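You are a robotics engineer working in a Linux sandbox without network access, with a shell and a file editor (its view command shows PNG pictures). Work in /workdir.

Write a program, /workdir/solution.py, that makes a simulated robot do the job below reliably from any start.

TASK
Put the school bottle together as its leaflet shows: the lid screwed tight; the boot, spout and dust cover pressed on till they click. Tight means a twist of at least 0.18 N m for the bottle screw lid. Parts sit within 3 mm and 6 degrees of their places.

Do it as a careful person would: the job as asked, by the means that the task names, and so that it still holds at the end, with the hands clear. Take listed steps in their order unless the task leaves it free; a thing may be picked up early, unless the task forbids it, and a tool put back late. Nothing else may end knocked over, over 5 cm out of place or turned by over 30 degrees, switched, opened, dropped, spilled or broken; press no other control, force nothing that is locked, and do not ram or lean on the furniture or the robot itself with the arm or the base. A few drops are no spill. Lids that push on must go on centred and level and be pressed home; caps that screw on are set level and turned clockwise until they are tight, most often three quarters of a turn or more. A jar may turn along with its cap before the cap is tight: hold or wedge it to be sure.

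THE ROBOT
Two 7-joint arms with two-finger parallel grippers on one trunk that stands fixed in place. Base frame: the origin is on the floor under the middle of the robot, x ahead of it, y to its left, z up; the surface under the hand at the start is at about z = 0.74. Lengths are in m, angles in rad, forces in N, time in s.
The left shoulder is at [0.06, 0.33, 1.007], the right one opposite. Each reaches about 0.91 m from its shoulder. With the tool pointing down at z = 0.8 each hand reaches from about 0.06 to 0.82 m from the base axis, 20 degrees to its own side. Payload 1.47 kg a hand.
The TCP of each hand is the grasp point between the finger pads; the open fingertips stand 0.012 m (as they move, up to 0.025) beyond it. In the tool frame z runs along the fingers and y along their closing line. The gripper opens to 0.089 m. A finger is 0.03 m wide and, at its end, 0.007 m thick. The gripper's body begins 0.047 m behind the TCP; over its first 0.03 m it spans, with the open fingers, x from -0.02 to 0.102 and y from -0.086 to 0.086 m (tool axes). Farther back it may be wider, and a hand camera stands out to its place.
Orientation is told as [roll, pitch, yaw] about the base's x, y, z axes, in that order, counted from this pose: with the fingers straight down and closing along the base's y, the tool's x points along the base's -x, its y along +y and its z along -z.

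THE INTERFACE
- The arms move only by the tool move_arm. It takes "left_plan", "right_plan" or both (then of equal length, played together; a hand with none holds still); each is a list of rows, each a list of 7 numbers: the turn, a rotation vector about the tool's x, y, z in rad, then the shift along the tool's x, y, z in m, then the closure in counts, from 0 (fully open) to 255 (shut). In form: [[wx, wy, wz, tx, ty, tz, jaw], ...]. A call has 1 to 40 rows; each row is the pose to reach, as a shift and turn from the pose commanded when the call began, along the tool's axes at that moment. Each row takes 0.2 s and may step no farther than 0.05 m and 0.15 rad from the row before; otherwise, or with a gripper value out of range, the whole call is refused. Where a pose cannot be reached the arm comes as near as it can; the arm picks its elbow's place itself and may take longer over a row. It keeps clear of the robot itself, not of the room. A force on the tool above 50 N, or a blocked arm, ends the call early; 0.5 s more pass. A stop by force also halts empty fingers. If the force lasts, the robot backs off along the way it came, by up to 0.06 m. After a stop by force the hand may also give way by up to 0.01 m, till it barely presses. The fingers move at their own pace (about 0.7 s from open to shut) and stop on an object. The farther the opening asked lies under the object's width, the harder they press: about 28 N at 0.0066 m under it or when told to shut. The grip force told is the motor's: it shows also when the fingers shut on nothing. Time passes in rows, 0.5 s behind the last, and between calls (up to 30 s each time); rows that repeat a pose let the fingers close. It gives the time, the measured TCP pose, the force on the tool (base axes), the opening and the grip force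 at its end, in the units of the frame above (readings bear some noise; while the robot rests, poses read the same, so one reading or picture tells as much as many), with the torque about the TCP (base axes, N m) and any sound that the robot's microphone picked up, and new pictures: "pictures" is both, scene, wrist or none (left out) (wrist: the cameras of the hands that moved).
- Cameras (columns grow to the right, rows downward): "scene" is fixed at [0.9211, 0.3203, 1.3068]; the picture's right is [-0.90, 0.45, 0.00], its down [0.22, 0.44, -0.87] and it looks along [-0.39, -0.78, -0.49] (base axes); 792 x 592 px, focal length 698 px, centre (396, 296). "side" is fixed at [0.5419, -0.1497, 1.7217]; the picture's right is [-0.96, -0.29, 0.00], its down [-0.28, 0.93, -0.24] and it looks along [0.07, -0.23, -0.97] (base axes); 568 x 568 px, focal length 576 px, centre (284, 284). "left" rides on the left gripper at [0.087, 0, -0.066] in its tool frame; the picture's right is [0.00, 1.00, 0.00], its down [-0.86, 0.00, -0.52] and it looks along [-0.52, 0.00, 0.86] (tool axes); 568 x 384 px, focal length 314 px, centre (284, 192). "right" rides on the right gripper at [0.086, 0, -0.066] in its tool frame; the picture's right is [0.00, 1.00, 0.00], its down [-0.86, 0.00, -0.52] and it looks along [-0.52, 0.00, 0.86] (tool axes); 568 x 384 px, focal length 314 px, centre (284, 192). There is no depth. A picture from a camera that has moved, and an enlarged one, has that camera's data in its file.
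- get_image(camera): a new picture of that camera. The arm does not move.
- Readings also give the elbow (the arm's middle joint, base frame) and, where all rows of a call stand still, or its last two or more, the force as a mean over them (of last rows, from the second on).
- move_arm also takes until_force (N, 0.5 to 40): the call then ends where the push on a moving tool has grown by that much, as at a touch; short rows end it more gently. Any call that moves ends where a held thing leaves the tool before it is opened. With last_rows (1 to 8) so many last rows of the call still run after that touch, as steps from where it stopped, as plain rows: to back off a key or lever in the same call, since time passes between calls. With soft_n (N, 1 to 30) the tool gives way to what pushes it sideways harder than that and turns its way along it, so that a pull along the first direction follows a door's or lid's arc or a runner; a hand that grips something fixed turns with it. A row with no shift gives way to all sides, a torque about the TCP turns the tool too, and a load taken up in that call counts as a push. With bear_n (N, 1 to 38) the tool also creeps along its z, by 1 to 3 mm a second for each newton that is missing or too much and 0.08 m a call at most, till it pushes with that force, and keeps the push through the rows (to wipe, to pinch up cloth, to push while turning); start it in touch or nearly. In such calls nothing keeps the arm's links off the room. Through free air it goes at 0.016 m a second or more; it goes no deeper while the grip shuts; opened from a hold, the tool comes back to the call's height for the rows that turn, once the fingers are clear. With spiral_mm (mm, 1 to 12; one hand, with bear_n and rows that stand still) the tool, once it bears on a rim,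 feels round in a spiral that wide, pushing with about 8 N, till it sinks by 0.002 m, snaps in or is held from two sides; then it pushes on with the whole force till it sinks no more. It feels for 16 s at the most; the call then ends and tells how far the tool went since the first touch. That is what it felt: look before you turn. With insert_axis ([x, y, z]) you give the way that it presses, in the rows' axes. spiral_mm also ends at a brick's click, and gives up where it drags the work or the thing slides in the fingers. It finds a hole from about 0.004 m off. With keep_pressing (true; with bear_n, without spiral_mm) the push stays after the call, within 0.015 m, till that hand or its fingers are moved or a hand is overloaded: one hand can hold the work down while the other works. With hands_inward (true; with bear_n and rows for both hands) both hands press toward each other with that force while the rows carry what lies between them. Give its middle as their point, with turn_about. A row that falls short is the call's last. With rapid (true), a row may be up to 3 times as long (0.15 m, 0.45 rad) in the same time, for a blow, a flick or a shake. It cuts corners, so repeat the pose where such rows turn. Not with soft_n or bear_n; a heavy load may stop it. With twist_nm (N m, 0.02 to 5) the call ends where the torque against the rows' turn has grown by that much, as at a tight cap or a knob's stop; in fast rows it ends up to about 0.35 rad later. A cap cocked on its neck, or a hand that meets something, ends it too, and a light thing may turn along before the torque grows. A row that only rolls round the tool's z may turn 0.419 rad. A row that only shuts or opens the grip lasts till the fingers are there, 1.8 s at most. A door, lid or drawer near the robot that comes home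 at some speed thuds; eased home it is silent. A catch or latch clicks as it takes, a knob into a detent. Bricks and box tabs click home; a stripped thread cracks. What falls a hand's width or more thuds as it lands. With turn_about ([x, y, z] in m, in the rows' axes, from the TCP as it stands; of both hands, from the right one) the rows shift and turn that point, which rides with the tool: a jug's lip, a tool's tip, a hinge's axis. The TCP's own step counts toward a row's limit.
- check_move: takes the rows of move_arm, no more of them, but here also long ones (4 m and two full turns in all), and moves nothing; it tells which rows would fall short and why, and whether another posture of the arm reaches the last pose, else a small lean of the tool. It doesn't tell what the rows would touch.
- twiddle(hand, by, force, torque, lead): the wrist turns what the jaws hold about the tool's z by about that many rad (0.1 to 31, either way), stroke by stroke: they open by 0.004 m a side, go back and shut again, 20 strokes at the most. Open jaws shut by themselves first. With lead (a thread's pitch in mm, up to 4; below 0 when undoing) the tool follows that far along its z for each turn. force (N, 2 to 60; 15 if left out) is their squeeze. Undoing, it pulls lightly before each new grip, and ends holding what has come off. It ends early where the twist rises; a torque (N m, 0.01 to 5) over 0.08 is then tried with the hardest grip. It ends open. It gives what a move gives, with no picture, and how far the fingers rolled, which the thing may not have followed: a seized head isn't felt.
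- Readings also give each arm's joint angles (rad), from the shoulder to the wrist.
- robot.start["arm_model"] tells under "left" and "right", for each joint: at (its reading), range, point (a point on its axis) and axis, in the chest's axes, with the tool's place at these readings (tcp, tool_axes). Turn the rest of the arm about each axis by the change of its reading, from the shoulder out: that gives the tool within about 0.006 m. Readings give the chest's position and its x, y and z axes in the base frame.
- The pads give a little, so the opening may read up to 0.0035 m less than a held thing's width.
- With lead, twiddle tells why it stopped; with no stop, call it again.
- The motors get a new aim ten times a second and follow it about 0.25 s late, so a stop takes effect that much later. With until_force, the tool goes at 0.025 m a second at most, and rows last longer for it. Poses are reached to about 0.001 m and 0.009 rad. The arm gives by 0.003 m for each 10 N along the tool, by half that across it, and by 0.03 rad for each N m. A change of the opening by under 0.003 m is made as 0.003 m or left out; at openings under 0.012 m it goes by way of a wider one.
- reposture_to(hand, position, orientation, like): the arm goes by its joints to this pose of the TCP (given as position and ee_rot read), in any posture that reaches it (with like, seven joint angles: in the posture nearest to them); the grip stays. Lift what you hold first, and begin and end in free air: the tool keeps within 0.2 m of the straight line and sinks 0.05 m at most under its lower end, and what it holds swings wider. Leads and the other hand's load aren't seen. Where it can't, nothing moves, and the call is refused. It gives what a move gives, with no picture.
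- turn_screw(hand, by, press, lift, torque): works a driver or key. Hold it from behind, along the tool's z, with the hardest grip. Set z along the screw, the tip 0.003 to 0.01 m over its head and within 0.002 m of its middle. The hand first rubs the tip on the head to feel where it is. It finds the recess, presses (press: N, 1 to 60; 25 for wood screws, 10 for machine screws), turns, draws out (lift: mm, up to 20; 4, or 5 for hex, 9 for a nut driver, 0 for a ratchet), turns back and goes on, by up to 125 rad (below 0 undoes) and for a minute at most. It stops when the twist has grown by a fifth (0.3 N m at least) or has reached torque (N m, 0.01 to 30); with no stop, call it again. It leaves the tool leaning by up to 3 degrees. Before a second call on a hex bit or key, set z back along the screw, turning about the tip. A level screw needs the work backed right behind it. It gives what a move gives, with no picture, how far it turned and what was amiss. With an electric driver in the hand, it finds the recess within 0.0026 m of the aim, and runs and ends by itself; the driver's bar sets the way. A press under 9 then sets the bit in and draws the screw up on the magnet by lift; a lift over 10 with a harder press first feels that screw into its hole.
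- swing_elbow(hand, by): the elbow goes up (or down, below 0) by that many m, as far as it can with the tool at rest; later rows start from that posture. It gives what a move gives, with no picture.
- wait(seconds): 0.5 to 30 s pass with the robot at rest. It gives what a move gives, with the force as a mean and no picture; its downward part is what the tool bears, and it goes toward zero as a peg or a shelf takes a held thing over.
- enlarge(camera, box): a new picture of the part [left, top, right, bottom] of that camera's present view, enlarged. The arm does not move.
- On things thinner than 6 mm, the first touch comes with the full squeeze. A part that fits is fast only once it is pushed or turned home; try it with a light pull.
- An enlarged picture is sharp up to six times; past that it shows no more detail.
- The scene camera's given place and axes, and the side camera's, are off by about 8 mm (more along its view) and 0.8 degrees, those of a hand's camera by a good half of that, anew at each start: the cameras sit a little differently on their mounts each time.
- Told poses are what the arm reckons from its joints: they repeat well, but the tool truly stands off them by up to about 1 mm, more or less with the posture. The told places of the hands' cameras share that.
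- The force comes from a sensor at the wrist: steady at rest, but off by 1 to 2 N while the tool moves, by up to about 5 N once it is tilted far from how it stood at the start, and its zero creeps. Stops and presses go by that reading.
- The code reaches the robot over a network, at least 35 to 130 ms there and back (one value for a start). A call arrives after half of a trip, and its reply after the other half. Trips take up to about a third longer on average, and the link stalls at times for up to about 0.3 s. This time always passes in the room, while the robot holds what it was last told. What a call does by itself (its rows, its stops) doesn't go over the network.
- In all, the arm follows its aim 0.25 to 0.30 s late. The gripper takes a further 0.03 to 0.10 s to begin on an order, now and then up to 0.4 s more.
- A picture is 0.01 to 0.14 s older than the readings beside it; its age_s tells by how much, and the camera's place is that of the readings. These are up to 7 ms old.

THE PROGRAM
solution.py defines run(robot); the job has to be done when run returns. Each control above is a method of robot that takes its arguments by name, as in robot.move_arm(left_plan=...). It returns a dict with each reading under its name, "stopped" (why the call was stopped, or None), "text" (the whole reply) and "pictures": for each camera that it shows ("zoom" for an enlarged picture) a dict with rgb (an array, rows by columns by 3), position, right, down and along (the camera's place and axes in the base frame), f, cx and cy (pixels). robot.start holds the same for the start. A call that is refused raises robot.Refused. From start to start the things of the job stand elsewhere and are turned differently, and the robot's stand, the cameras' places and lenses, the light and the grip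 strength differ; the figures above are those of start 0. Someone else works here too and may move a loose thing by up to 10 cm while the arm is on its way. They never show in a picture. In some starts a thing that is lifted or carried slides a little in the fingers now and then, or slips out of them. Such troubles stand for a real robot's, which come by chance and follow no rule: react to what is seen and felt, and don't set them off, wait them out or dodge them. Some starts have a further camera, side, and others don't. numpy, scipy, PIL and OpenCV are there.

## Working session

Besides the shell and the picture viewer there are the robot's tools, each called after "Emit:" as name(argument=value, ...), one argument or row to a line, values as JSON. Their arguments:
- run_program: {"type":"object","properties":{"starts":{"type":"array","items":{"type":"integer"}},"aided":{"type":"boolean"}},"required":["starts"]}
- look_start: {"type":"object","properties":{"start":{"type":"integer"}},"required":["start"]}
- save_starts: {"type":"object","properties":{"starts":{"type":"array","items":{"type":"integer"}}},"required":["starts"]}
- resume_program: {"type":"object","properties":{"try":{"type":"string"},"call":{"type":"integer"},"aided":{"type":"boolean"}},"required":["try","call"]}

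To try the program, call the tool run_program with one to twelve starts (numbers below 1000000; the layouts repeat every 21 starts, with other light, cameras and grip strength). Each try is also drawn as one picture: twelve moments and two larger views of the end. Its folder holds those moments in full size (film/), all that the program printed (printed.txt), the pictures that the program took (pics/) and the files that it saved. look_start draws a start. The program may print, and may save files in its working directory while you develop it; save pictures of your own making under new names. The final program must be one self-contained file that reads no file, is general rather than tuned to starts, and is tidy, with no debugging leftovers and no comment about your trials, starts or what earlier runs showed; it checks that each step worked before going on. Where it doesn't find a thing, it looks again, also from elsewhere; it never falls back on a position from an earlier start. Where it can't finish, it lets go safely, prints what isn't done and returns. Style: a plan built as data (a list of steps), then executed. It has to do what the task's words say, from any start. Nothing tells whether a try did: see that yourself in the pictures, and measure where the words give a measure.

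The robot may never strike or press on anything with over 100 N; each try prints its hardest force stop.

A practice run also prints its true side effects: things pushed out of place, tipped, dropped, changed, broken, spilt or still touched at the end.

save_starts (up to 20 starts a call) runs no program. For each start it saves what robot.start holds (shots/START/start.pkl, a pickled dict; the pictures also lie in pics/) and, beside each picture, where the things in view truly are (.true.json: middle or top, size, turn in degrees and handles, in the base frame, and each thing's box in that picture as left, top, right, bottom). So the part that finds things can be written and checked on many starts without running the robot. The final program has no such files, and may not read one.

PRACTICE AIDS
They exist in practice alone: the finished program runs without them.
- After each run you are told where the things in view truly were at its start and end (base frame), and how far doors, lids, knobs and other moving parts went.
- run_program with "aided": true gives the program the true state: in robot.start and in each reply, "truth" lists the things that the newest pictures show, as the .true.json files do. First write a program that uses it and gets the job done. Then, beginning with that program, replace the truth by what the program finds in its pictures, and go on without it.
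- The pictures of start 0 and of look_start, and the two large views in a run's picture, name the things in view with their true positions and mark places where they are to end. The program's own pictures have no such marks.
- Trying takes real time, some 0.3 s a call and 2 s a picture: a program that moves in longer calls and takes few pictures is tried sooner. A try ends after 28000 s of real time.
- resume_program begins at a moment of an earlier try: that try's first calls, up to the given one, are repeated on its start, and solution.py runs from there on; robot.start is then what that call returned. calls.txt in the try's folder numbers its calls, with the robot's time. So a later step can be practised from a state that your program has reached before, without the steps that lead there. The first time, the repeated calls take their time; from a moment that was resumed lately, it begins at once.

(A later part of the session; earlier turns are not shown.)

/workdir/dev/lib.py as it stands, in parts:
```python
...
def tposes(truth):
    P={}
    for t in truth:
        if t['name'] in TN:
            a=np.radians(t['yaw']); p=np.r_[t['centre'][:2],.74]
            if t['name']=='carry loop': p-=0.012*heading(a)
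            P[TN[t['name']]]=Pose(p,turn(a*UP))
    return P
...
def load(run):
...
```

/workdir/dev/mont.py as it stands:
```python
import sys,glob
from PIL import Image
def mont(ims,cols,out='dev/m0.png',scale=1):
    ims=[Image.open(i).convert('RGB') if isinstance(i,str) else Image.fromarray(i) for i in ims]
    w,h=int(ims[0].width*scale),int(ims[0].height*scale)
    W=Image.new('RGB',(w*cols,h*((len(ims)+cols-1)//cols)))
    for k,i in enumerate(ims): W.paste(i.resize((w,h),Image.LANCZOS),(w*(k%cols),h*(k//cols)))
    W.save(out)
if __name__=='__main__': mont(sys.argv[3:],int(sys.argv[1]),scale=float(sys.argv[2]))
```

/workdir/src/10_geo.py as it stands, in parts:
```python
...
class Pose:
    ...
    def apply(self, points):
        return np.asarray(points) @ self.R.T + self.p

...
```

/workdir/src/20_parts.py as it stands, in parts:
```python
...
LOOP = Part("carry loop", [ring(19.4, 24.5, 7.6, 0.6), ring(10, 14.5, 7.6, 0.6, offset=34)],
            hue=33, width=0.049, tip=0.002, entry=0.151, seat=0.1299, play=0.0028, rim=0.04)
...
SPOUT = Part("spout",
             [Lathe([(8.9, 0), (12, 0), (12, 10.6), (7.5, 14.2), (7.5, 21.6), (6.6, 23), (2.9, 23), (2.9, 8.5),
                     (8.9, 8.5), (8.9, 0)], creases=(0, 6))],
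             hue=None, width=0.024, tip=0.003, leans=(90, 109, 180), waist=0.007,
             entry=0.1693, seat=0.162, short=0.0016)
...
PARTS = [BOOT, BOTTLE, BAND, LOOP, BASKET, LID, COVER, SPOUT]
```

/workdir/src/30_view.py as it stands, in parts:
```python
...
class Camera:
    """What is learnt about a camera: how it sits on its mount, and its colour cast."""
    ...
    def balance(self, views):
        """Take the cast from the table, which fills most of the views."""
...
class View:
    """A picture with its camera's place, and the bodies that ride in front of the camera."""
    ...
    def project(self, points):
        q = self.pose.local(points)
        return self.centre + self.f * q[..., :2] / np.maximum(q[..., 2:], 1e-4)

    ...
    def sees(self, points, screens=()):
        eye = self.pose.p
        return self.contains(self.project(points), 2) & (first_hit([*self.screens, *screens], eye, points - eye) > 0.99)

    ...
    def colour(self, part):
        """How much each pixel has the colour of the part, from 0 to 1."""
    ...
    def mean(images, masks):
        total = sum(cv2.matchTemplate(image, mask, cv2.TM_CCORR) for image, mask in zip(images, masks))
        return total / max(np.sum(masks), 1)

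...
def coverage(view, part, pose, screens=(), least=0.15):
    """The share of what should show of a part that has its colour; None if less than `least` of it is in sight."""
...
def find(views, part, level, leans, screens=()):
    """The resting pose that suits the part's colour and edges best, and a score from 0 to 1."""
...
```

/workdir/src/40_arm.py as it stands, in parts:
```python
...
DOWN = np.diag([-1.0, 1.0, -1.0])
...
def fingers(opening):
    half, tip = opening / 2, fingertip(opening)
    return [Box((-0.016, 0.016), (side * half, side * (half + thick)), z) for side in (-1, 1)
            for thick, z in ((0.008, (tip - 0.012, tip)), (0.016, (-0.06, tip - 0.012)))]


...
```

Emit:
save_starts(
  starts=[189,190,191,192,193,194,195,196,197,198,199,200,201,202,203,204,205,206,207,208],
)

```text
shots/189: start.pkl, pics/000_scene.true.json, pics/000_right.true.json, pics/000_left.true.json, pics/000_side.true.json
shots/190: start.pkl, pics/000_scene.true.json, pics/000_right.true.json, pics/000_left.true.json, pics/000_side.true.json
shots/191: start.pkl, pics/000_scene.true.json, pics/000_right.true.json, pics/000_left.true.json, pics/000_side.true.json
shots/192: start.pkl, pics/000_scene.true.json, pics/000_right.true.json, pics/000_left.true.json, pics/000_side.true.json
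shots/193: start.pkl, pics/000_scene.true.json, pics/000_right.true.json, pics/000_left.true.json, pics/000_side.true.json
shots/194: start.pkl, pics/000_scene.true.json, pics/000_right.true.json, pics/000_left.true.json, pics/000_side.true.json
shots/195: start.pkl, pics/000_scene.true.json, pics/000_right.true.json, pics/000_left.true.json, pics/000_side.true.json
shots/196: start.pkl, pics/000_scene.true.json, pics/000_right.true.json, pics/000_left.true.json, pics/000_side.true.json
shots/197: start.pkl, pics/000_scene.true.json, pics/000_right.true.json, pics/000_left.true.json, pics/000_side.true.json
shots/198: start.pkl, pics/000_scene.true.json, pics/000_right.true.json, pics/000_left.true.json, pics/000_side.true.json
shots/199: start.pkl, pics/000_scene.true.json, pics/000_right.true.json, pics/000_left.true.json, pics/000_side.true.json
shots/200: start.pkl, pics/000_scene.true.json, pics/000_right.true.json, pics/000_left.true.json, pics/000_side.true.json
shots/201: start.pkl, pics/000_scene.true.json, pics/000_right.true.json, pics/000_left.true.json, pics/000_side.true.json
shots/202: start.pkl, pics/000_scene.true.json, pics/000_right.true.json, pics/000_left.true.json, pics/000_side.true.json
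shots/203: start.pkl, pics/000_scene.true.json, pics/000_right.true.json, pics/000_left.true.json, pics/000_side.true.json
shots/204: start.pkl, pics/000_scene.true.json, pics/000_right.true.json, pics/000_left.true.json, pics/000_side.true.json
shots/205: start.pkl, pics/000_scene.true.json, pics/000_right.true.json, pics/000_left.true.json, pics/000_side.true.json
shots/206: start.pkl, pics/000_scene.true.json, pics/000_right.true.json, pics/000_left.true.json, pics/000_side.true.json
shots/207: start.pkl, pics/000_scene.true.json, pics/000_right.true.json, pics/000_left.true.json, pics/000_side.true.json
shots/208: start.pkl, pics/000_scene.true.json, pics/000_right.true.json, pics/000_left.true.json, pics/000_side.true.json
```

```bash
cd /workdir; cat > dev/t2.py <<'F'
import pickle,glob,numpy as np,cv2,sys
sys.path.insert(0,'dev')
rows=[]
for d in sorted(glob.glob('shots/*'),key=lambda s:int(s.split('/')[1])):
    s=pickle.load(open(d+'/start.pkl','rb')); r=[int(d.split('/')[1])]
    for c in ('right','left','scene','side'):
        if c not in s['pictures']: r+=[np.nan]*2; continue
        im=np.asarray(s['pictures'][c]['rgb']).astype(float)
        r+=[im.mean(),(im.max(2)>250).mean()*100]
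    rows.append(r)
R=np.array(rows)
np.set_printoptions(precision=0,suppress=True,linewidth=200)
print(len(R)); print(R[np.argsort(-R[:,2])][:8]); print(np.nanpercentile(R[:,1:],[0,2,10,50,90,98,100],axis=0))
from mont import mont
mont([cv2.resize(cv2.imread('shots/%d/pics/000_right.png'%k)[...,::-1],None,fx=.6,fy=.6) for k in np.r_[R[np.argsort(-R[:,2])][:7,0],R[np.argsort(R[:,1])][:3,0]]],5)
F
python dev/t2.py; ls dev
```

```text
160
[[  0. 222.  75.  93.   0. 121.   2. 140.   5.]
 [120. 163.   9. 108.   3. 127.   2. 126.   6.]
 [ 40. 154.   9. 112.   5. 131.   0. 121.   6.]
 [150. 157.   7.  99.   0. 132.   5. 118.   3.]
 [ 52. 157.   6. 114.   5. 134.   6. 130.  12.]
 [144. 153.   5.  93.   0. 146.  10. 134.   7.]
 [143. 151.   5. 100.   1. 123.   7. 117.   0.]
 [ 19. 153.   5. 101.   1. 128.   2. 136.   5.]]
[[100.   0.  81.   0. 101.   0.  97.   0.]
 [109.   0.  86.   0. 105.   0. 102.   0.]
 [117.   0.  91.   0. 112.   0. 112.   0.]
 [130.   2. 101.   2. 124.   5. 122.   5.]
 [148.   3. 113.   4. 141.  11. 136.   8.]
 [156.   7. 122.   6. 152.  14. 142.  11.]
 [222.  75. 125.  10. 157.  16. 149.  16.]]
base.py
build.sh
dims.py
drop.py
e.py
e1.py
ed.py
geo0.py
hook.py
kin.py
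lay.py
lib.py
m0.png
m1.png
m2.png
m3.png
mont.py
p.sh
sm.sh
sum.py
t1.py
t2.py
t3.py
t4.py
t5.py
t6.py
x1.py
x2.py
x3.py
x4.py
x5.py
x6.py
x7.py
```

View /workdir/dev/m0.png

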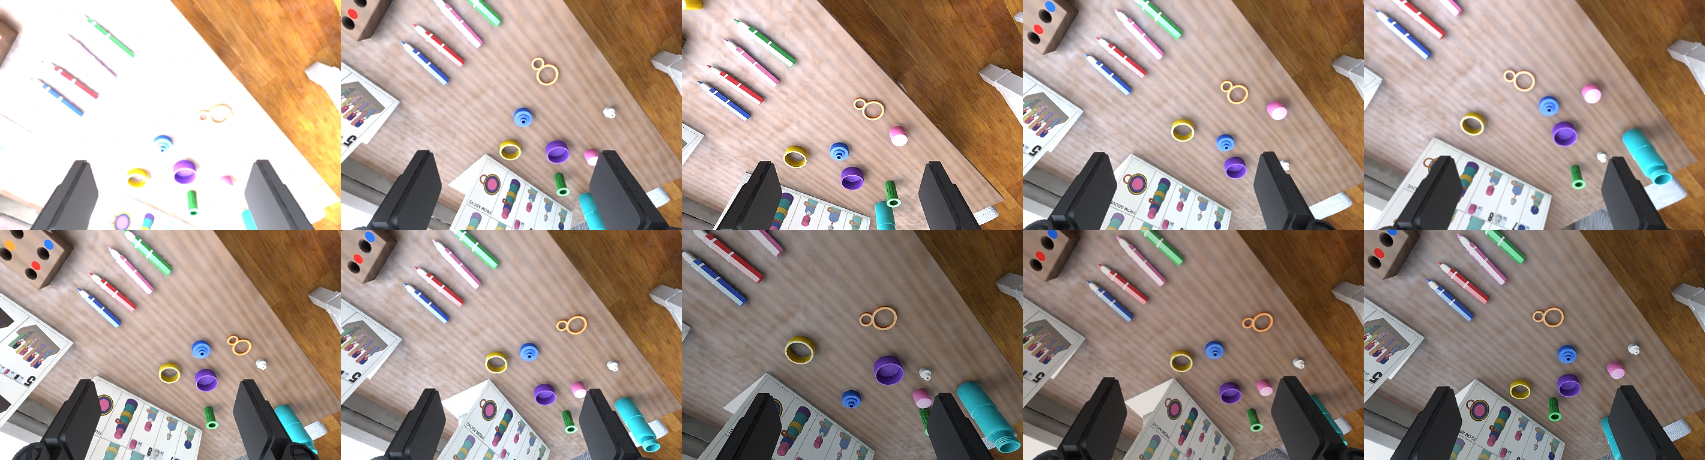

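```bash
cd /workdir; cat > dev/t3.py <<'F'
from lib import *
import os
from multiprocessing import Pool
log=lambda *a:None
def one(k):
    s=pickle.load(open('shots/%d/start.pkl'%k,'rb')); T=tposes(json.load(open('shots/%d/pics/000_right.true.json'%k))['things'] if 0 else TR(k))
    C=Camera('r'); hp=Pose(s['right_position'],Rotation.from_euler('xyz',s['right_ee_rot']).as_matrix()@DOWN)
    v=View(s['pictures']['right'],C,[(fingers(.0888),hp)]); C.balance([v]); out=[]
    for p,q in T.items():
        sc=[(o.solids,r) for o,r in T.items() if o is not p]
        if v.sees(q.apply(p.cloud),sc).mean()<.95: continue
        pose,score=find([v],p,.74,[0.])
        out.append((k,p.name,score,np.linalg.norm(pose.p-q.p)*1e3 if pose else 999, (coverage(v,p,pose) or 0) if pose else 0))
    return out
def TR(k):
    t=json.load(open('shots/%d/pics/000_right.true.json'%k)); return t if isinstance(t,list) else t[[x for x in t if isinstance(t[x],list)][0]]
if __name__=='__main__':
    cv2.setNumThreads(1)
    ks=[int(d) for d in os.listdir('shots') if int(d)>100]
    R=sum(Pool(2).map(one,ks),[])
    for p in PARTS:
        r=np.array([x[2:] for x in R if x[1]==p.name])
        if len(r): print(p.name,len(r),'score',np.percentile(r[:,0],[0,5,50]),'err',np.percentile(r[:,1],[50,100]),'cov',np.percentile(r[:,2],[0,5,50]))
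    print([(x[0],x[1],round(x[2],2),round(x[3])) for x in R if x[2]<.5 or x[3]>12])
F
export OMP_NUM_THREADS=1 OPENBLAS_NUM_THREADS=1; time python dev/t3.py
```

```text
boot 100 score [0.55 0.59 0.64] err [ 5.67 17.08] cov [0.78 0.8  0.87]
bottle 2 score [0.77 0.77 0.77] err [5.51 7.83] cov [0.87 0.87 0.88]
grip band 98 score [0.55 0.64 0.74] err [ 5.3  14.57] cov [0.7  0.76 0.87]
carry loop 100 score [0.43 0.51 0.6 ] err [ 4.61 12.88] cov [0.28 0.42 0.78]
fruit basket 71 score [0.54 0.64 0.71] err [ 7.64 17.58] cov [0.62 0.64 0.71]
lid 100 score [0.64 0.71 0.76] err [ 4.8  16.55] cov [0.75 0.81 0.88]
dust cover 79 score [0.55 0.68 0.73] err [ 5.71 14.85] cov [0.7  0.76 0.86]
spout 77 score [0.47 0.61 0.69] err [ 6.   68.45] cov [0.64 0.78 0.94]
[(194, 'grip band', np.float32(0.63), 15), (194, 'fruit basket', np.float32(0.74), 14), (134, 'fruit basket', np.float32(0.69), 17), (134, 'lid', np.float32(0.78), 13), (134, 'spout', np.float32(0.62), 16), (134, 'dust cover', np.float32(0.73), 13), (108, 'carry loop', np.float32(0.46), 5), (113, 'carry loop', np.float32(0.53), 13), (113, 'fruit basket', np.float32(0.54), 13), (113, 'spout', np.float32(0.47), 68), (113, 'dust cover', np.float32(0.55), 15), (156, 'boot', np.float32(0.62), 13), (156, 'fruit basket', np.float32(0.61), 12), (128, 'lid', np.float32(0.76), 14), (195, 'carry loop', np.float32(0.43), 1), (195, 'fruit basket', np.float32(0.7), 14), (109, 'carry loop', np.float32(0.49), 4), (172, 'carry loop', np.float32(0.45), 3), (200, 'spout', np.float32(0.73), 12), (164, 'boot', np.float32(0.63), 16), (164, 'fruit basket', np.float32(0.64), 16), (164, 'dust cover', np.float32(0.74), 14), (193, 'carry loop', np.float32(0.48), 7), (168, 'fruit basket', np.float32(0.7), 12), (168, 'spout', np.float32(0.62), 14), (197, 'fruit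 basket', np.float32(0.72), 12), (170, 'boot', np.float32(0.59), 17), (170, 'lid', np.float32(0.75), 17), (206, 'fruit basket', np.float32(0.71), 13), (129, 'boot', np.float32(0.68), 14), (185, 'fruit basket', np.float32(0.69), 18), (185, 'spout', np.float32(0.66), 16), (135, 'fruit basket', np.float32(0.67), 13), (135, 'spout', np.float32(0.72), 13), (198, 'fruit basket', np.float32(0.65), 14), (161, 'boot', np.float32(0.72), 13), (161, 'fruit basket', np.float32(0.73), 17), (161, 'spout', np.float32(0.7), 13), (191, 'fruit basket', np.float32(0.65), 12), (153, 'boot', np.float32(0.61), 13), (153, 'fruit basket', np.float32(0.71), 13)]
real	1m55.407s
user	3m38.403s
sys	0m0.831s
```

```bash
cd /workdir; cat > dev/t4.py <<'F'
from t3 import *
ims=[];ms=[]
for k,p in ((108,LOOP),(195,LOOP),(109,LOOP),(172,LOOP),(193,LOOP),(113,SPOUT)):
    s=pickle.load(open('shots/%d/start.pkl'%k,'rb')); T=tposes(TR(k))
    C=Camera('r'); v=View(s['pictures']['right'],C); C.balance([v])
    x,y=v.project(T[p].apply(p.middle)).astype(int); sl=np.s_[max(0,y-45):y+45,max(0,x-45):x+45]
    ims.append(cv2.resize(v.rgb[sl],(300,300),interpolation=cv2.INTER_CUBIC)); ms.append(cv2.resize((np.dstack([v.colour(p),v.glare,v.glare*0])[sl]*255).astype(np.uint8),(300,300)))
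mont(ims+ms,6)
F
python dev/t4.py
```

```text
(no output)
```

View /workdir/dev/m0.png

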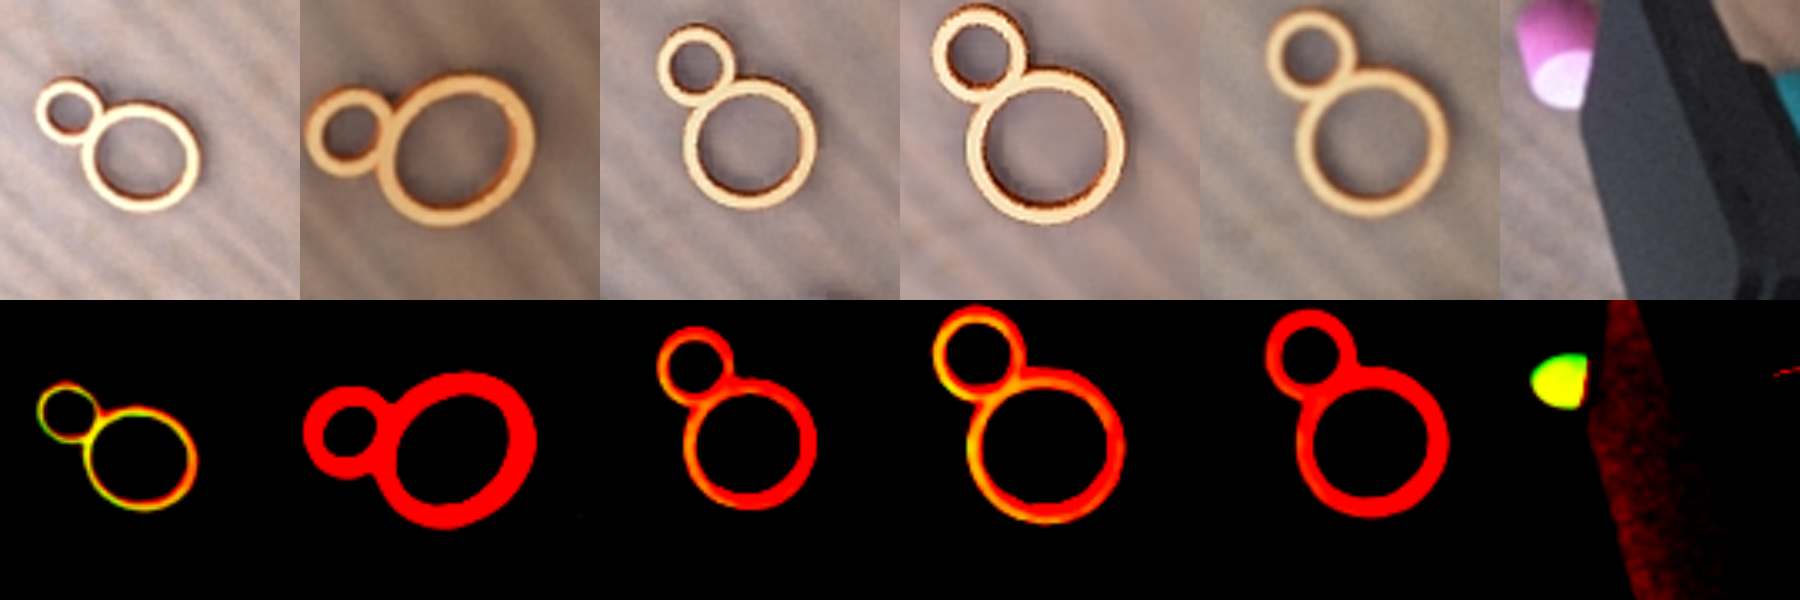

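Emit:
run_program(
  starts=[108,113,120,134,195,172,150,185,164,19,170,161],
)

```text
start 108: the program ran to its end; ended at 852 s after 519 calls; force stops 0; side effects: none; picture: runs/041_start108/film.png
truly, at the start (base frame, m): bottle boot middle [0.702, -0.393, 0.755], turned -102.0 degrees; grip band middle [0.569, -0.544, 0.751], turned -15.0 degrees; carry loop middle [0.463, -0.421, 0.744], turned -127.0 degrees; fruit basket insert middle [0.773, -0.277, 0.771], turned -55.0 degrees; school bottle middle [0.864, -0.217, 0.813], turned -163.0 degrees; bottle screw lid middle [0.613, -0.429, 0.755], turned -138.0 degrees; drinking spout middle [0.697, -0.246, 0.752], turned -122.0 degrees; dust cover middle [0.508, -0.314, 0.757], turned -152.0 degrees; marker box middle [0.643, 0.388, 0.923], turned -51.0 degrees; green felt marker middle [0.302, -0.588, 0.748], turned -41.0 degrees; pink felt marker middle [0.338, -0.624, 0.748], turned -48.0 degrees; red felt marker middle [0.383, -0.668, 0.748], turned -43.0 degrees; pencil pouch middle [0.683, 0.435, 0.937], turned -51.0 degrees; packed supply bin middle [0.673, 0.43, 0.906], turned -51.0 degrees; backpack middle [0.632, 0.379, 0.796], turned 135.0 degrees
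truly, at the end (base frame, m): bottle boot middle [0.606, -0.222, 0.755], turned -85.0 degrees; grip band middle [0.606, -0.221, 0.825], turned 26.0 degrees; carry loop middle [0.6, -0.23, 0.873], turned -125.0 degrees; fruit basket insert middle [0.607, -0.221, 0.862], turned -48.0 degrees; school bottle middle [0.606, -0.222, 0.818], turned -156.0 degrees; bottle screw lid middle [0.606, -0.222, 0.895], turned 66.0 degrees; drinking spout middle [0.606, -0.222, 0.914], turned -112.0 degrees; dust cover middle [0.606, -0.222, 0.914], turned -163.0 degrees; marker box middle [0.643, 0.388, 0.923], turned -51.0 degrees; pencil pouch middle [0.683, 0.435, 0.937], turned -51.0 degrees; green felt marker middle [0.302, -0.588, 0.748], turned -41.0 degrees; packed supply bin middle [0.673, 0.43, 0.906], turned -51.0 degrees; pink felt marker middle [0.338, -0.624, 0.748], turned -48.0 degrees; red felt marker middle [0.383, -0.668, 0.748], turned -43.0 degrees; backpack middle [0.632, 0.379, 0.796], turned 135.0 degrees
slide the grip band down the bottle: the grip band is not where it was
done

start 113: the program ran to its end; ended at 943 s after 572 calls; force stops 0; side effects: none; picture: runs/041_start113/film.png
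truly, at the start (base frame, m): bottle boot middle [0.626, -0.382, 0.755], turned -126.0 degrees; grip band middle [0.625, -0.564, 0.751], turned -64.0 degrees; carry loop middle [0.43, -0.38, 0.744], turned -137.0 degrees; fruit basket insert middle [0.777, -0.405, 0.771], turned -72.0 degrees; school bottle middle [0.764, -0.208, 0.813], turned -154.0 degrees; bottle screw lid middle [0.667, -0.461, 0.755], turned -125.0 degrees; drinking spout middle [0.781, -0.289, 0.752], turned -113.0 degrees; dust cover middle [0.71, -0.325, 0.757], turned -122.0 degrees; green felt marker middle [0.302, -0.588, 0.748], turned -41.0 degrees; pink felt marker middle [0.338, -0.624, 0.748], turned -48.0 degrees; red felt marker middle [0.382, -0.669, 0.748], turned -43.0 degrees; blue felt marker middle [0.419, -0.705, 0.748], turned -49.0 degrees; yellow marker cap middle [0.238, -0.692, 0.759], turned -45.0 degrees; pink marker cap middle [0.198, -0.731, 0.759], turned -45.0 degrees; red marker cap middle [0.154, -0.687, 0.759], turned -45.0 degrees
truly, at the end (base frame, m): bottle boot middle [0.571, -0.309, 0.755], turned -114.0 degrees; grip band middle [0.571, -0.31, 0.825], turned -33.0 degrees; carry loop middle [0.561, -0.317, 0.873], turned -141.0 degrees; fruit basket insert middle [0.571, -0.309, 0.862], turned -67.0 degrees; school bottle middle [0.571, -0.309, 0.817], turned -165.0 degrees; bottle screw lid middle [0.571, -0.309, 0.895], turned -76.0 degrees; drinking spout middle [0.571, -0.309, 0.914], turned -111.0 degrees; dust cover middle [0.571, -0.309, 0.914], turned -97.0 degrees; green felt marker middle [0.302, -0.588, 0.748], turned -41.0 degrees; packed supply bin middle [0.673, 0.43, 0.906], turned -51.0 degrees; pink felt marker middle [0.338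, -0.624, 0.748], turned -48.0 degrees; red felt marker middle [0.382, -0.669, 0.748], turned -43.0 degrees; backpack middle [0.632, 0.379, 0.796], turned 135.0 degrees
stand the boot on the clear spot: the boot is not where it was
lay the carry loop round the neck: the carry loop has come off
done

start 120: the program ran to its end; ended at 830 s after 520 calls; force stops 0; side effects: none; picture: runs/041_start120/film.png
truly, at the start (base frame, m): bottle boot middle [0.666, -0.389, 0.755], turned -139.0 degrees; grip band middle [0.663, -0.521, 0.751], turned -57.0 degrees; carry loop middle [0.437, -0.446, 0.744], turned -137.0 degrees; fruit basket insert middle [0.779, -0.366, 0.771], turned -6.0 degrees; school bottle middle [0.889, -0.255, 0.813], turned -131.0 degrees; bottle screw lid middle [0.557, -0.488, 0.755], turned -127.0 degrees; drinking spout middle [0.542, -0.272, 0.752], turned -168.0 degrees; dust cover middle [0.686, -0.285, 0.757], turned -115.0 degrees; green felt marker middle [0.302, -0.588, 0.748], turned -41.0 degrees; pink felt marker middle [0.338, -0.624, 0.748], turned -48.0 degrees; red felt marker middle [0.383, -0.668, 0.748], turned -43.0 degrees; blue felt marker middle [0.419, -0.705, 0.748], turned -49.0 degrees; yellow marker cap middle [0.238, -0.691, 0.759], turned -45.0 degrees; purple marker cap middle [0.194, -0.648, 0.759], turned -45.0 degrees; pink marker cap middle [0.198, -0.731, 0.759], turned -45.0 degrees; red marker cap middle [0.154, -0.687, 0.759], turned -45.0 degrees
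truly, at the end (base frame, m): bottle boot middle [0.643, -0.181, 0.755], turned -117.0 degrees; grip band middle [0.643, -0.181, 0.825], turned -23.0 degrees; carry loop middle [0.636, -0.189, 0.873], turned -128.0 degrees; fruit basket insert middle [0.642, -0.181, 0.862], turned 12.0 degrees; school bottle middle [0.643, -0.181, 0.818], turned -119.0 degrees; bottle screw lid middle [0.643, -0.181, 0.895], turned -84.0 degrees; drinking spout middle [0.643, -0.181, 0.914], turned 163.0 degrees; dust cover middle [0.643, -0.181, 0.914], turned -109.0 degrees; green felt marker middle [0.302, -0.588, 0.748], turned -41.0 degrees; packed supply bin middle [0.673, 0.43, 0.906], turned -51.0 degrees; pink felt marker middle [0.338, -0.624, 0.748], turned -48.0 degrees; red felt marker middle [0.383, -0.668, 0.748], turned -43.0 degrees; backpack middle [0.632, 0.379, 0.796], turned 135.0 degrees
stand the boot on the clear spot: the dust cover is not where it was
done

start 134: the program ran to its end; ended at 685 s after 439 calls; force stops 0; side effects: none; picture: runs/041_start134/film.png
truly, at the start (base frame, m): bottle boot middle [0.626, -0.382, 0.755], turned -126.0 degrees; grip band middle [0.625, -0.564, 0.751], turned -64.0 degrees; carry loop middle [0.43, -0.38, 0.744], turned -137.0 degrees; fruit basket insert middle [0.777, -0.405, 0.771], turned -72.0 degrees; school bottle middle [0.764, -0.208, 0.813], turned -154.0 degrees; bottle screw lid middle [0.667, -0.461, 0.755], turned -125.0 degrees; drinking spout middle [0.781, -0.289, 0.752], turned -113.0 degrees; dust cover middle [0.71, -0.325, 0.757], turned -122.0 degrees; green felt marker middle [0.302, -0.588, 0.748], turned -41.0 degrees; pink felt marker middle [0.338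, -0.624, 0.748], turned -48.0 degrees; red felt marker middle [0.383, -0.668, 0.748], turned -43.0 degrees; blue felt marker middle [0.419, -0.705, 0.748], turned -49.0 degrees; marker box middle [0.643, 0.388, 0.923], turned -51.0 degrees
truly, at the end (base frame, m): bottle boot middle [0.573, -0.308, 0.755], turned -115.0 degrees; grip band middle [0.574, -0.308, 0.825], turned -37.0 degrees; carry loop middle [0.564, -0.315, 0.873], turned -142.0 degrees; fruit basket insert middle [0.574, -0.308, 0.862], turned -62.0 degrees; school bottle middle [0.573, -0.308, 0.818], turned -159.0 degrees; bottle screw lid middle [0.573, -0.308, 0.895], turned -111.0 degrees; drinking spout middle [0.573, -0.308, 0.914], turned -114.0 degrees; dust cover middle [0.573, -0.308, 0.914], turned -147.0 degrees; marker box middle [0.643, 0.388, 0.923], turned -51.0 degrees; pencil pouch middle [0.683, 0.435, 0.937], turned -51.0 degrees; green felt marker middle [0.302, -0.588, 0.748], turned -41.0 degrees; packed supply bin middle [0.673, 0.43, 0.906], turned -51.0 degrees; pink felt marker middle [0.338, -0.624, 0.748], turned -48.0 degrees; red felt marker middle [0.383, -0.668, 0.748], turned -43.0 degrees; backpack middle [0.632, 0.379, 0.796], turned 135.0 degrees
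done

start 195: the program ran to its end; ended at 829 s after 506 calls; force stops 0; side effects: none; picture: runs/041_start195/film.png
truly, at the start (base frame, m): bottle boot middle [0.666, -0.358, 0.755], turned -107.0 degrees; grip band middle [0.63, -0.484, 0.751], turned -71.0 degrees; carry loop middle [0.492, -0.337, 0.744], turned -100.0 degrees; fruit basket insert middle [0.769, -0.288, 0.771], turned -43.0 degrees; school bottle middle [0.725, -0.18, 0.813], turned -165.0 degrees; bottle screw lid middle [0.543, -0.447, 0.755], turned -127.0 degrees; drinking spout middle [0.567, -0.256, 0.752], turned -126.0 degrees; dust cover middle [0.604, -0.309, 0.757], turned -136.0 degrees; green felt marker middle [0.302, -0.588, 0.748], turned -41.0 degrees; pink felt marker middle [0.338, -0.624, 0.748], turned -48.0 degrees; red felt marker middle [0.382, -0.669, 0.748], turned -43.0 degrees; blue felt marker middle [0.419, -0.705, 0.748], turned -49.0 degrees; purple marker cap middle [0.194, -0.648, 0.759], turned -45.0 degrees
truly, at the end (base frame, m): bottle boot middle [0.409, -0.409, 0.755], turned -112.0 degrees; grip band middle [0.408, -0.409, 0.825], turned -71.0 degrees; carry loop middle [0.398, -0.415, 0.873], turned -152.0 degrees; fruit basket insert middle [0.409, -0.41, 0.862], turned -55.0 degrees; school bottle middle [0.409, -0.409, 0.818], turned 173.0 degrees; bottle screw lid middle [0.409, -0.409, 0.895], turned -6.0 degrees; drinking spout middle [0.409, -0.409, 0.914], turned -142.0 degrees; dust cover middle [0.409, -0.409, 0.914], turned -163.0 degrees; green felt marker middle [0.302, -0.588, 0.748], turned -41.0 degrees; packed supply bin middle [0.673, 0.43, 0.906], turned -51.0 degrees; pink felt marker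 middle [0.338, -0.624, 0.748], turned -48.0 degrees; red felt marker middle [0.382, -0.669, 0.748], turned -43.0 degrees; backpack middle [0.632, 0.379, 0.796], turned 135.0 degrees
done

start 172: the program ran to its end; ended at 947 s after 595 calls; force stops 0; side effects: none; picture: runs/041_start172/film.png
truly, at the start (base frame, m): bottle boot middle [0.638, -0.386, 0.755], turned -122.0 degrees; grip band middle [0.558, -0.552, 0.751], turned -66.0 degrees; carry loop middle [0.452, -0.471, 0.744], turned -145.0 degrees; fruit basket insert middle [0.698, -0.271, 0.771], turned -61.0 degrees; school bottle middle [0.747, -0.151, 0.813], turned -116.0 degrees; bottle screw lid middle [0.552, -0.433, 0.755], turned -120.0 degrees; drinking spout middle [0.514, -0.257, 0.752], turned -111.0 degrees; dust cover middle [0.583, -0.27, 0.757], turned -129.0 degrees; green felt marker middle [0.302, -0.588, 0.748], turned -41.0 degrees; pink felt marker middle [0.338, -0.624, 0.748], turned -48.0 degrees; red felt marker middle [0.383, -0.668, 0.748], turned -43.0 degrees; blue felt marker middle [0.419, -0.705, 0.748], turned -49.0 degrees; yellow marker cap middle [0.238, -0.691, 0.759], turned -45.0 degrees; purple marker cap middle [0.194, -0.648, 0.759], turned -45.0 degrees; school bottle leaflet middle [0.777, -0.675, 0.873], turned -131.0 degrees; pink marker cap middle [0.198, -0.731, 0.759], turned -45.0 degrees
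truly, at the end (base frame, m): bottle boot middle [0.631, -0.15, 0.755], turned -87.0 degrees; grip band middle [0.631, -0.15, 0.825], turned -2.0 degrees; carry loop middle [0.625, -0.16, 0.873], turned -119.0 degrees; fruit basket insert middle [0.631, -0.15, 0.862], turned -55.0 degrees; school bottle middle [0.631, -0.15, 0.818], turned -116.0 degrees; bottle screw lid middle [0.631, -0.15, 0.895], turned -167.0 degrees; drinking spout middle [0.631, -0.15, 0.914], turned -92.0 degrees; dust cover middle [0.631, -0.15, 0.914], turned -119.0 degrees; green felt marker middle [0.302, -0.588, 0.748], turned -41.0 degrees; packed supply bin middle [0.673, 0.43, 0.906], turned -51.0 degrees; pink felt marker middle [0.338, -0.624, 0.748], turned -48.0 degrees; red felt marker middle [0.383, -0.668, 0.748], turned -43.0 degrees; backpack middle [0.632, 0.379, 0.796], turned 135.0 degrees
slide the grip band down the bottle: what was held has slipped out
done

start 150: the program ran to its end; ended at 929 s after 555 calls; force stops 0; side effects: none; picture: runs/041_start150/film.png
truly, at the start (base frame, m): bottle boot middle [0.702, -0.393, 0.755], turned -102.0 degrees; grip band middle [0.569, -0.544, 0.751], turned -15.0 degrees; carry loop middle [0.463, -0.421, 0.744], turned -127.0 degrees; fruit basket insert middle [0.773, -0.277, 0.771], turned -55.0 degrees; school bottle middle [0.864, -0.217, 0.813], turned -163.0 degrees; bottle screw lid middle [0.613, -0.429, 0.755], turned -138.0 degrees; drinking spout middle [0.697, -0.246, 0.752], turned -122.0 degrees; dust cover middle [0.508, -0.314, 0.757], turned -152.0 degrees; green felt marker middle [0.302, -0.588, 0.748], turned -41.0 degrees; pink felt marker middle [0.338, -0.624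, 0.748], turned -48.0 degrees; red felt marker middle [0.383, -0.668, 0.748], turned -43.0 degrees; blue felt marker middle [0.419, -0.705, 0.748], turned -49.0 degrees; yellow marker cap middle [0.238, -0.691, 0.759], turned -45.0 degrees; purple marker cap middle [0.194, -0.648, 0.759], turned -45.0 degrees; pink marker cap middle [0.198, -0.731, 0.759], turned -45.0 degrees; red marker cap middle [0.154, -0.687, 0.759], turned -45.0 degrees
truly, at the end (base frame, m): bottle boot middle [0.601, -0.213, 0.755], turned -87.0 degrees; grip band middle [0.601, -0.213, 0.825], turned 28.0 degrees; carry loop middle [0.593, -0.222, 0.873], turned -136.0 degrees; fruit basket insert middle [0.601, -0.213, 0.862], turned -53.0 degrees; school bottle middle [0.601, -0.214, 0.817], turned -157.0 degrees; bottle screw lid middle [0.601, -0.214, 0.895], turned -159.0 degrees; drinking spout middle [0.601, -0.214, 0.914], turned -116.0 degrees; dust cover middle [0.601, -0.214, 0.914], turned -143.0 degrees; green felt marker middle [0.302, -0.588, 0.748], turned -41.0 degrees; packed supply bin middle [0.673, 0.43, 0.906], turned -51.0 degrees; pink felt marker middle [0.338, -0.624, 0.748], turned -48.0 degrees; red felt marker middle [0.383, -0.668, 0.748], turned -43.0 degrees; backpack middle [0.632, 0.379, 0.796], turned 135.0 degrees
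hang the fruit basket in the mouth: the fruit basket is not where it was
set the lid on the neck: what was held has slipped out
done

start 185: the program ran to its end; ended at 707 s after 452 calls; force stops 0; side effects: none; picture: runs/041_start185/film.png
truly, at the start (base frame, m): bottle boot middle [0.698, -0.413, 0.755], turned -135.0 degrees; grip band middle [0.583, -0.552, 0.751], turned -54.0 degrees; carry loop middle [0.475, -0.367, 0.744], turned -89.0 degrees; fruit basket insert middle [0.798, -0.33, 0.771], turned -29.0 degrees; school bottle middle [0.749, -0.155, 0.813], turned -124.0 degrees; bottle screw lid middle [0.551, -0.466, 0.755], turned -171.0 degrees; drinking spout middle [0.595, -0.234, 0.752], turned -104.0 degrees; dust cover middle [0.678, -0.314, 0.757], turned -122.0 degrees; green felt marker middle [0.302, -0.588, 0.748], turned -41.0 degrees; pink felt marker middle [0.338, -0.624, 0.748], turned -48.0 degrees; red felt marker middle [0.382, -0.669, 0.748], turned -43.0 degrees; blue felt marker middle [0.419, -0.705, 0.748], turned -49.0 degrees; yellow marker cap middle [0.238, -0.692, 0.759], turned -45.0 degrees; purple marker cap middle [0.194, -0.648, 0.759], turned -45.0 degrees; pink marker cap middle [0.198, -0.731, 0.759], turned -45.0 degrees; red marker cap middle [0.154, -0.687, 0.759], turned -45.0 degrees
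truly, at the end (base frame, m): bottle boot middle [0.382, -0.419, 0.755], turned -144.0 degrees; grip band middle [0.382, -0.419, 0.825], turned -56.0 degrees; carry loop middle [0.374, -0.429, 0.873], turned -129.0 degrees; fruit basket insert middle [0.382, -0.42, 0.862], turned -54.0 degrees; school bottle middle [0.382, -0.419, 0.818], turned -152.0 degrees; bottle screw lid middle [0.382, -0.419, 0.895], turned -54.0 degrees; drinking spout middle [0.382, -0.419, 0.914], turned -130.0 degrees; dust cover middle [0.382, -0.419, 0.914], turned -136.0 degrees; green felt marker middle [0.302, -0.588, 0.748], turned -41.0 degrees; packed supply bin middle [0.673, 0.43, 0.906], turned -51.0 degrees; pink felt marker middle [0.338, -0.624, 0.748], turned -48.0 degrees; red felt marker middle [0.382, -0.669, 0.748], turned -43.0 degrees; backpack middle [0.632, 0.379, 0.796], turned 135.0 degrees
done

start 164: the program ran to its end; ended at 549 s after 256 calls; force stops 0; side effects: kid bottle is still touched; picture: runs/041_start164/film.png
truly, at the start (base frame, m): bottle boot middle [0.698, -0.413, 0.755], turned -135.0 degrees; grip band middle [0.583, -0.552, 0.751], turned -54.0 degrees; carry loop middle [0.475, -0.367, 0.744], turned -89.0 degrees; fruit basket insert middle [0.798, -0.33, 0.771], turned -29.0 degrees; school bottle middle [0.749, -0.155, 0.813], turned -124.0 degrees; bottle screw lid middle [0.551, -0.466, 0.755], turned -171.0 degrees; drinking spout middle [0.595, -0.234, 0.752], turned -104.0 degrees; dust cover middle [0.678, -0.314, 0.757], turned -122.0 degrees; green felt marker middle [0.302, -0.588, 0.748], turned -41.0 degrees; pink felt marker middle [0.338, -0.624, 0.748], turned -48.0 degrees; red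 felt marker middle [0.382, -0.669, 0.748], turned -43.0 degrees; blue felt marker middle [0.419, -0.705, 0.748], turned -49.0 degrees; purple marker cap middle [0.194, -0.648, 0.759], turned -45.0 degrees; yellow marker cap middle [0.238, -0.692, 0.759], turned -45.0 degrees; red marker cap middle [0.154, -0.687, 0.759], turned -45.0 degrees; pink marker cap middle [0.198, -0.731, 0.759], turned -45.0 degrees
truly, at the end (base frame, m): bottle boot middle [0.389, -0.413, 0.755], turned -149.0 degrees; grip band middle [0.583, -0.552, 0.751], turned -54.0 degrees; carry loop middle [0.475, -0.367, 0.744], turned -89.0 degrees; fruit basket insert middle [0.798, -0.33, 0.771], turned -29.0 degrees; school bottle middle [0.39, -0.332, 1.037], turned -98.0 degrees; bottle screw lid middle [0.551, -0.466, 0.755], turned -171.0 degrees; drinking spout middle [0.595, -0.234, 0.752], turned -104.0 degrees; dust cover middle [0.678, -0.314, 0.757], turned -122.0 degrees; green felt marker middle [0.302, -0.588, 0.748], turned -41.0 degrees; packed supply bin middle [0.673, 0.43, 0.906], turned -51.0 degrees; pink felt marker middle [0.338, -0.624, 0.748], turned -48.0 degrees; red felt marker middle [0.382, -0.669, 0.748], turned -43.0 degrees; backpack middle [0.632, 0.379, 0.796], turned 135.0 degrees
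press the bottle into the boot: the bottle did not click home
press the bottle into the boot: the assembled bottle has not been found
press the bottle into the boot: the assembled bottle has not been found
press the bottle into the boot: the assembled bottle has not been found
press the bottle into the boot: the assembled bottle has not been found
not done: press the bottle into the boot; slide the grip band down the bottle; lay the carry loop round the neck; hang the fruit basket in the mouth; set the lid on the neck; hold the bottle and screw the lid tight; let go of the bottle; set the spout on the lid; press the spout home; set the dust cover over the spout; press the dust cover home; take the hands clear

start 19: the program ran to its end; ended at 891 s after 539 calls; force stops 0; side effects: none; picture: runs/041_start19/film.png
truly, at the start (base frame, m): bottle boot middle [0.655, -0.43, 0.755], turned -163.0 degrees; grip band middle [0.579, -0.575, 0.751], turned -56.0 degrees; carry loop middle [0.439, -0.394, 0.744], turned -119.0 degrees; fruit basket insert middle [0.694, -0.32, 0.771], turned -39.0 degrees; school bottle middle [0.801, -0.331, 0.813], turned -113.0 degrees; bottle screw lid middle [0.563, -0.462, 0.755], turned -146.0 degrees; drinking spout middle [0.627, -0.216, 0.752], turned -132.0 degrees; dust cover middle [0.508, -0.321, 0.757], turned -131.0 degrees; green felt marker middle [0.302, -0.588, 0.748], turned -41.0 degrees; pink felt marker middle [0.338, -0.624, 0.748], turned -48.0 degrees; red felt marker middle [0.383, -0.668, 0.748], turned -43.0 degrees; blue felt marker middle [0.419, -0.705, 0.748], turned -49.0 degrees; yellow marker cap middle [0.238, -0.691, 0.759], turned -45.0 degrees; purple marker cap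 middle [0.194, -0.648, 0.759], turned -45.0 degrees; pink marker cap middle [0.198, -0.731, 0.759], turned -45.0 degrees; red marker cap middle [0.154, -0.687, 0.759], turned -45.0 degrees
truly, at the end (base frame, m): bottle boot middle [0.561, -0.25, 0.755], turned -152.0 degrees; grip band middle [0.561, -0.249, 0.825], turned -20.0 degrees; carry loop middle [0.552, -0.258, 0.873], turned -138.0 degrees; fruit basket insert middle [0.561, -0.249, 0.862], turned -27.0 degrees; school bottle middle [0.561, -0.25, 0.817], turned -101.0 degrees; bottle screw lid middle [0.561, -0.25, 0.895], turned 3.0 degrees; drinking spout middle [0.561, -0.25, 0.914], turned -123.0 degrees; dust cover middle [0.561, -0.25, 0.914], turned -128.0 degrees; green felt marker middle [0.302, -0.588, 0.748], turned -41.0 degrees; packed supply bin middle [0.673, 0.43, 0.906], turned -51.0 degrees; pink felt marker middle [0.338, -0.624, 0.748], turned -48.0 degrees; red felt marker middle [0.383, -0.668, 0.748], turned -43.0 degrees; backpack middle [0.632, 0.379, 0.796], turned 135.0 degrees
stand the boot on the clear spot: the boot is not where it was
set the dust cover over the spout: the hand met something on its way to the dust cover
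done

start 170: the program ran to its end; ended at 695 s after 437 calls; force stops 0; side effects: none; picture: runs/041_start170/film.png
truly, at the start (base frame, m): bottle boot middle [0.613, -0.411, 0.755], turned -118.0 degrees; grip band middle [0.542, -0.485, 0.751], turned -13.0 degrees; carry loop middle [0.429, -0.412, 0.744], turned -95.0 degrees; fruit basket insert middle [0.735, -0.311, 0.771], turned -58.0 degrees; school bottle middle [0.694, -0.155, 0.813], turned -113.0 degrees; bottle screw lid middle [0.672, -0.486, 0.755], turned -118.0 degrees; drinking spout middle [0.652, -0.296, 0.752], turned -119.0 degrees; dust cover middle [0.558, -0.291, 0.757], turned -133.0 degrees; green felt marker middle [0.302, -0.588, 0.748], turned -41.0 degrees; pink felt marker middle [0.338, -0.624, 0.748], turned -48.0 degrees; red felt marker middle [0.383, -0.668, 0.748], turned -43.0 degrees; blue felt marker middle [0.419, -0.705, 0.748], turned -49.0 degrees; yellow marker cap middle [0.238, -0.691, 0.759], turned -45.0 degrees; purple marker cap middle [0.194, -0.648, 0.759], turned -45.0 degrees; pink marker cap middle [0.198, -0.731, 0.759], turned -45.0 degrees; red marker cap middle [0.154, -0.687, 0.759], turned -45.0 degrees
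truly, at the end (base frame, m): bottle boot middle [0.611, -0.179, 0.755], turned -48.0 degrees; grip band middle [0.61, -0.179, 0.825], turned 18.0 degrees; carry loop middle [0.602, -0.187, 0.873], turned -135.0 degrees; fruit basket insert middle [0.61, -0.179, 0.862], turned -47.0 degrees; school bottle middle [0.611, -0.179, 0.817], turned -115.0 degrees; bottle screw lid middle [0.611, -0.179, 0.895], turned -13.0 degrees; drinking spout middle [0.611, -0.179, 0.914], turned -111.0 degrees; dust cover middle [0.611, -0.179, 0.914], turned -125.0 degrees; green felt marker middle [0.302, -0.588, 0.748], turned -41.0 degrees; pink felt marker middle [0.338, -0.624, 0.748], turned -48.0 degrees; red felt marker middle [0.383, -0.668, 0.748], turned -43.0 degrees; backpack middle [0.632, 0.379, 0.796], turned 135.0 degrees
done

start 161: the program ran to its end; ended at 845 s after 514 calls; force stops 0; side effects: none; picture: runs/041_start161/film.png
truly, at the start (base frame, m): bottle boot middle [0.677, -0.373, 0.755], turned -162.0 degrees; grip band middle [0.555, -0.524, 0.751], turned -65.0 degrees; carry loop middle [0.442, -0.43, 0.744], turned -93.0 degrees; fruit basket insert middle [0.807, -0.309, 0.771], turned -69.0 degrees; school bottle middle [0.754, -0.197, 0.813], turned -143.0 degrees; bottle screw lid middle [0.579, -0.435, 0.755], turned -140.0 degrees; drinking spout middle [0.616, -0.311, 0.752], turned -128.0 degrees; dust cover middle [0.523, -0.309, 0.757], turned -155.0 degrees; green felt marker middle [0.302, -0.588, 0.748], turned -41.0 degrees; pink felt marker middle [0.338, -0.624, 0.748], turned -48.0 degrees; red felt marker middle [0.383, -0.668, 0.748], turned -43.0 degrees; purple marker cap middle [0.194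, -0.648, 0.759], turned -45.0 degrees; yellow marker cap middle [0.238, -0.691, 0.759], turned -45.0 degrees; blue felt marker middle [0.419, -0.705, 0.748], turned -49.0 degrees
truly, at the end (base frame, m): bottle boot middle [0.642, -0.181, 0.755], turned 128.0 degrees; grip band middle [0.642, -0.181, 0.825], turned -34.0 degrees; carry loop middle [0.636, -0.19, 0.873], turned -124.0 degrees; fruit basket insert middle [0.643, -0.18, 0.862], turned -50.0 degrees; school bottle middle [0.642, -0.181, 0.818], turned -127.0 degrees; bottle screw lid middle [0.642, -0.181, 0.895], turned 5.0 degrees; drinking spout middle [0.642, -0.181, 0.914], turned -106.0 degrees; dust cover middle [0.642, -0.181, 0.914], turned -146.0 degrees; green felt marker middle [0.302, -0.588, 0.748], turned -41.0 degrees; packed supply bin middle [0.673, 0.43, 0.906], turned -51.0 degrees; pink felt marker middle [0.338, -0.624, 0.748], turned -48.0 degrees; red felt marker middle [0.383, -0.668, 0.748], turned -43.0 degrees; backpack middle [0.632, 0.379, 0.796], turned 135.0 degrees
lay the carry loop round the neck: the carry loop is not where it was
done
```

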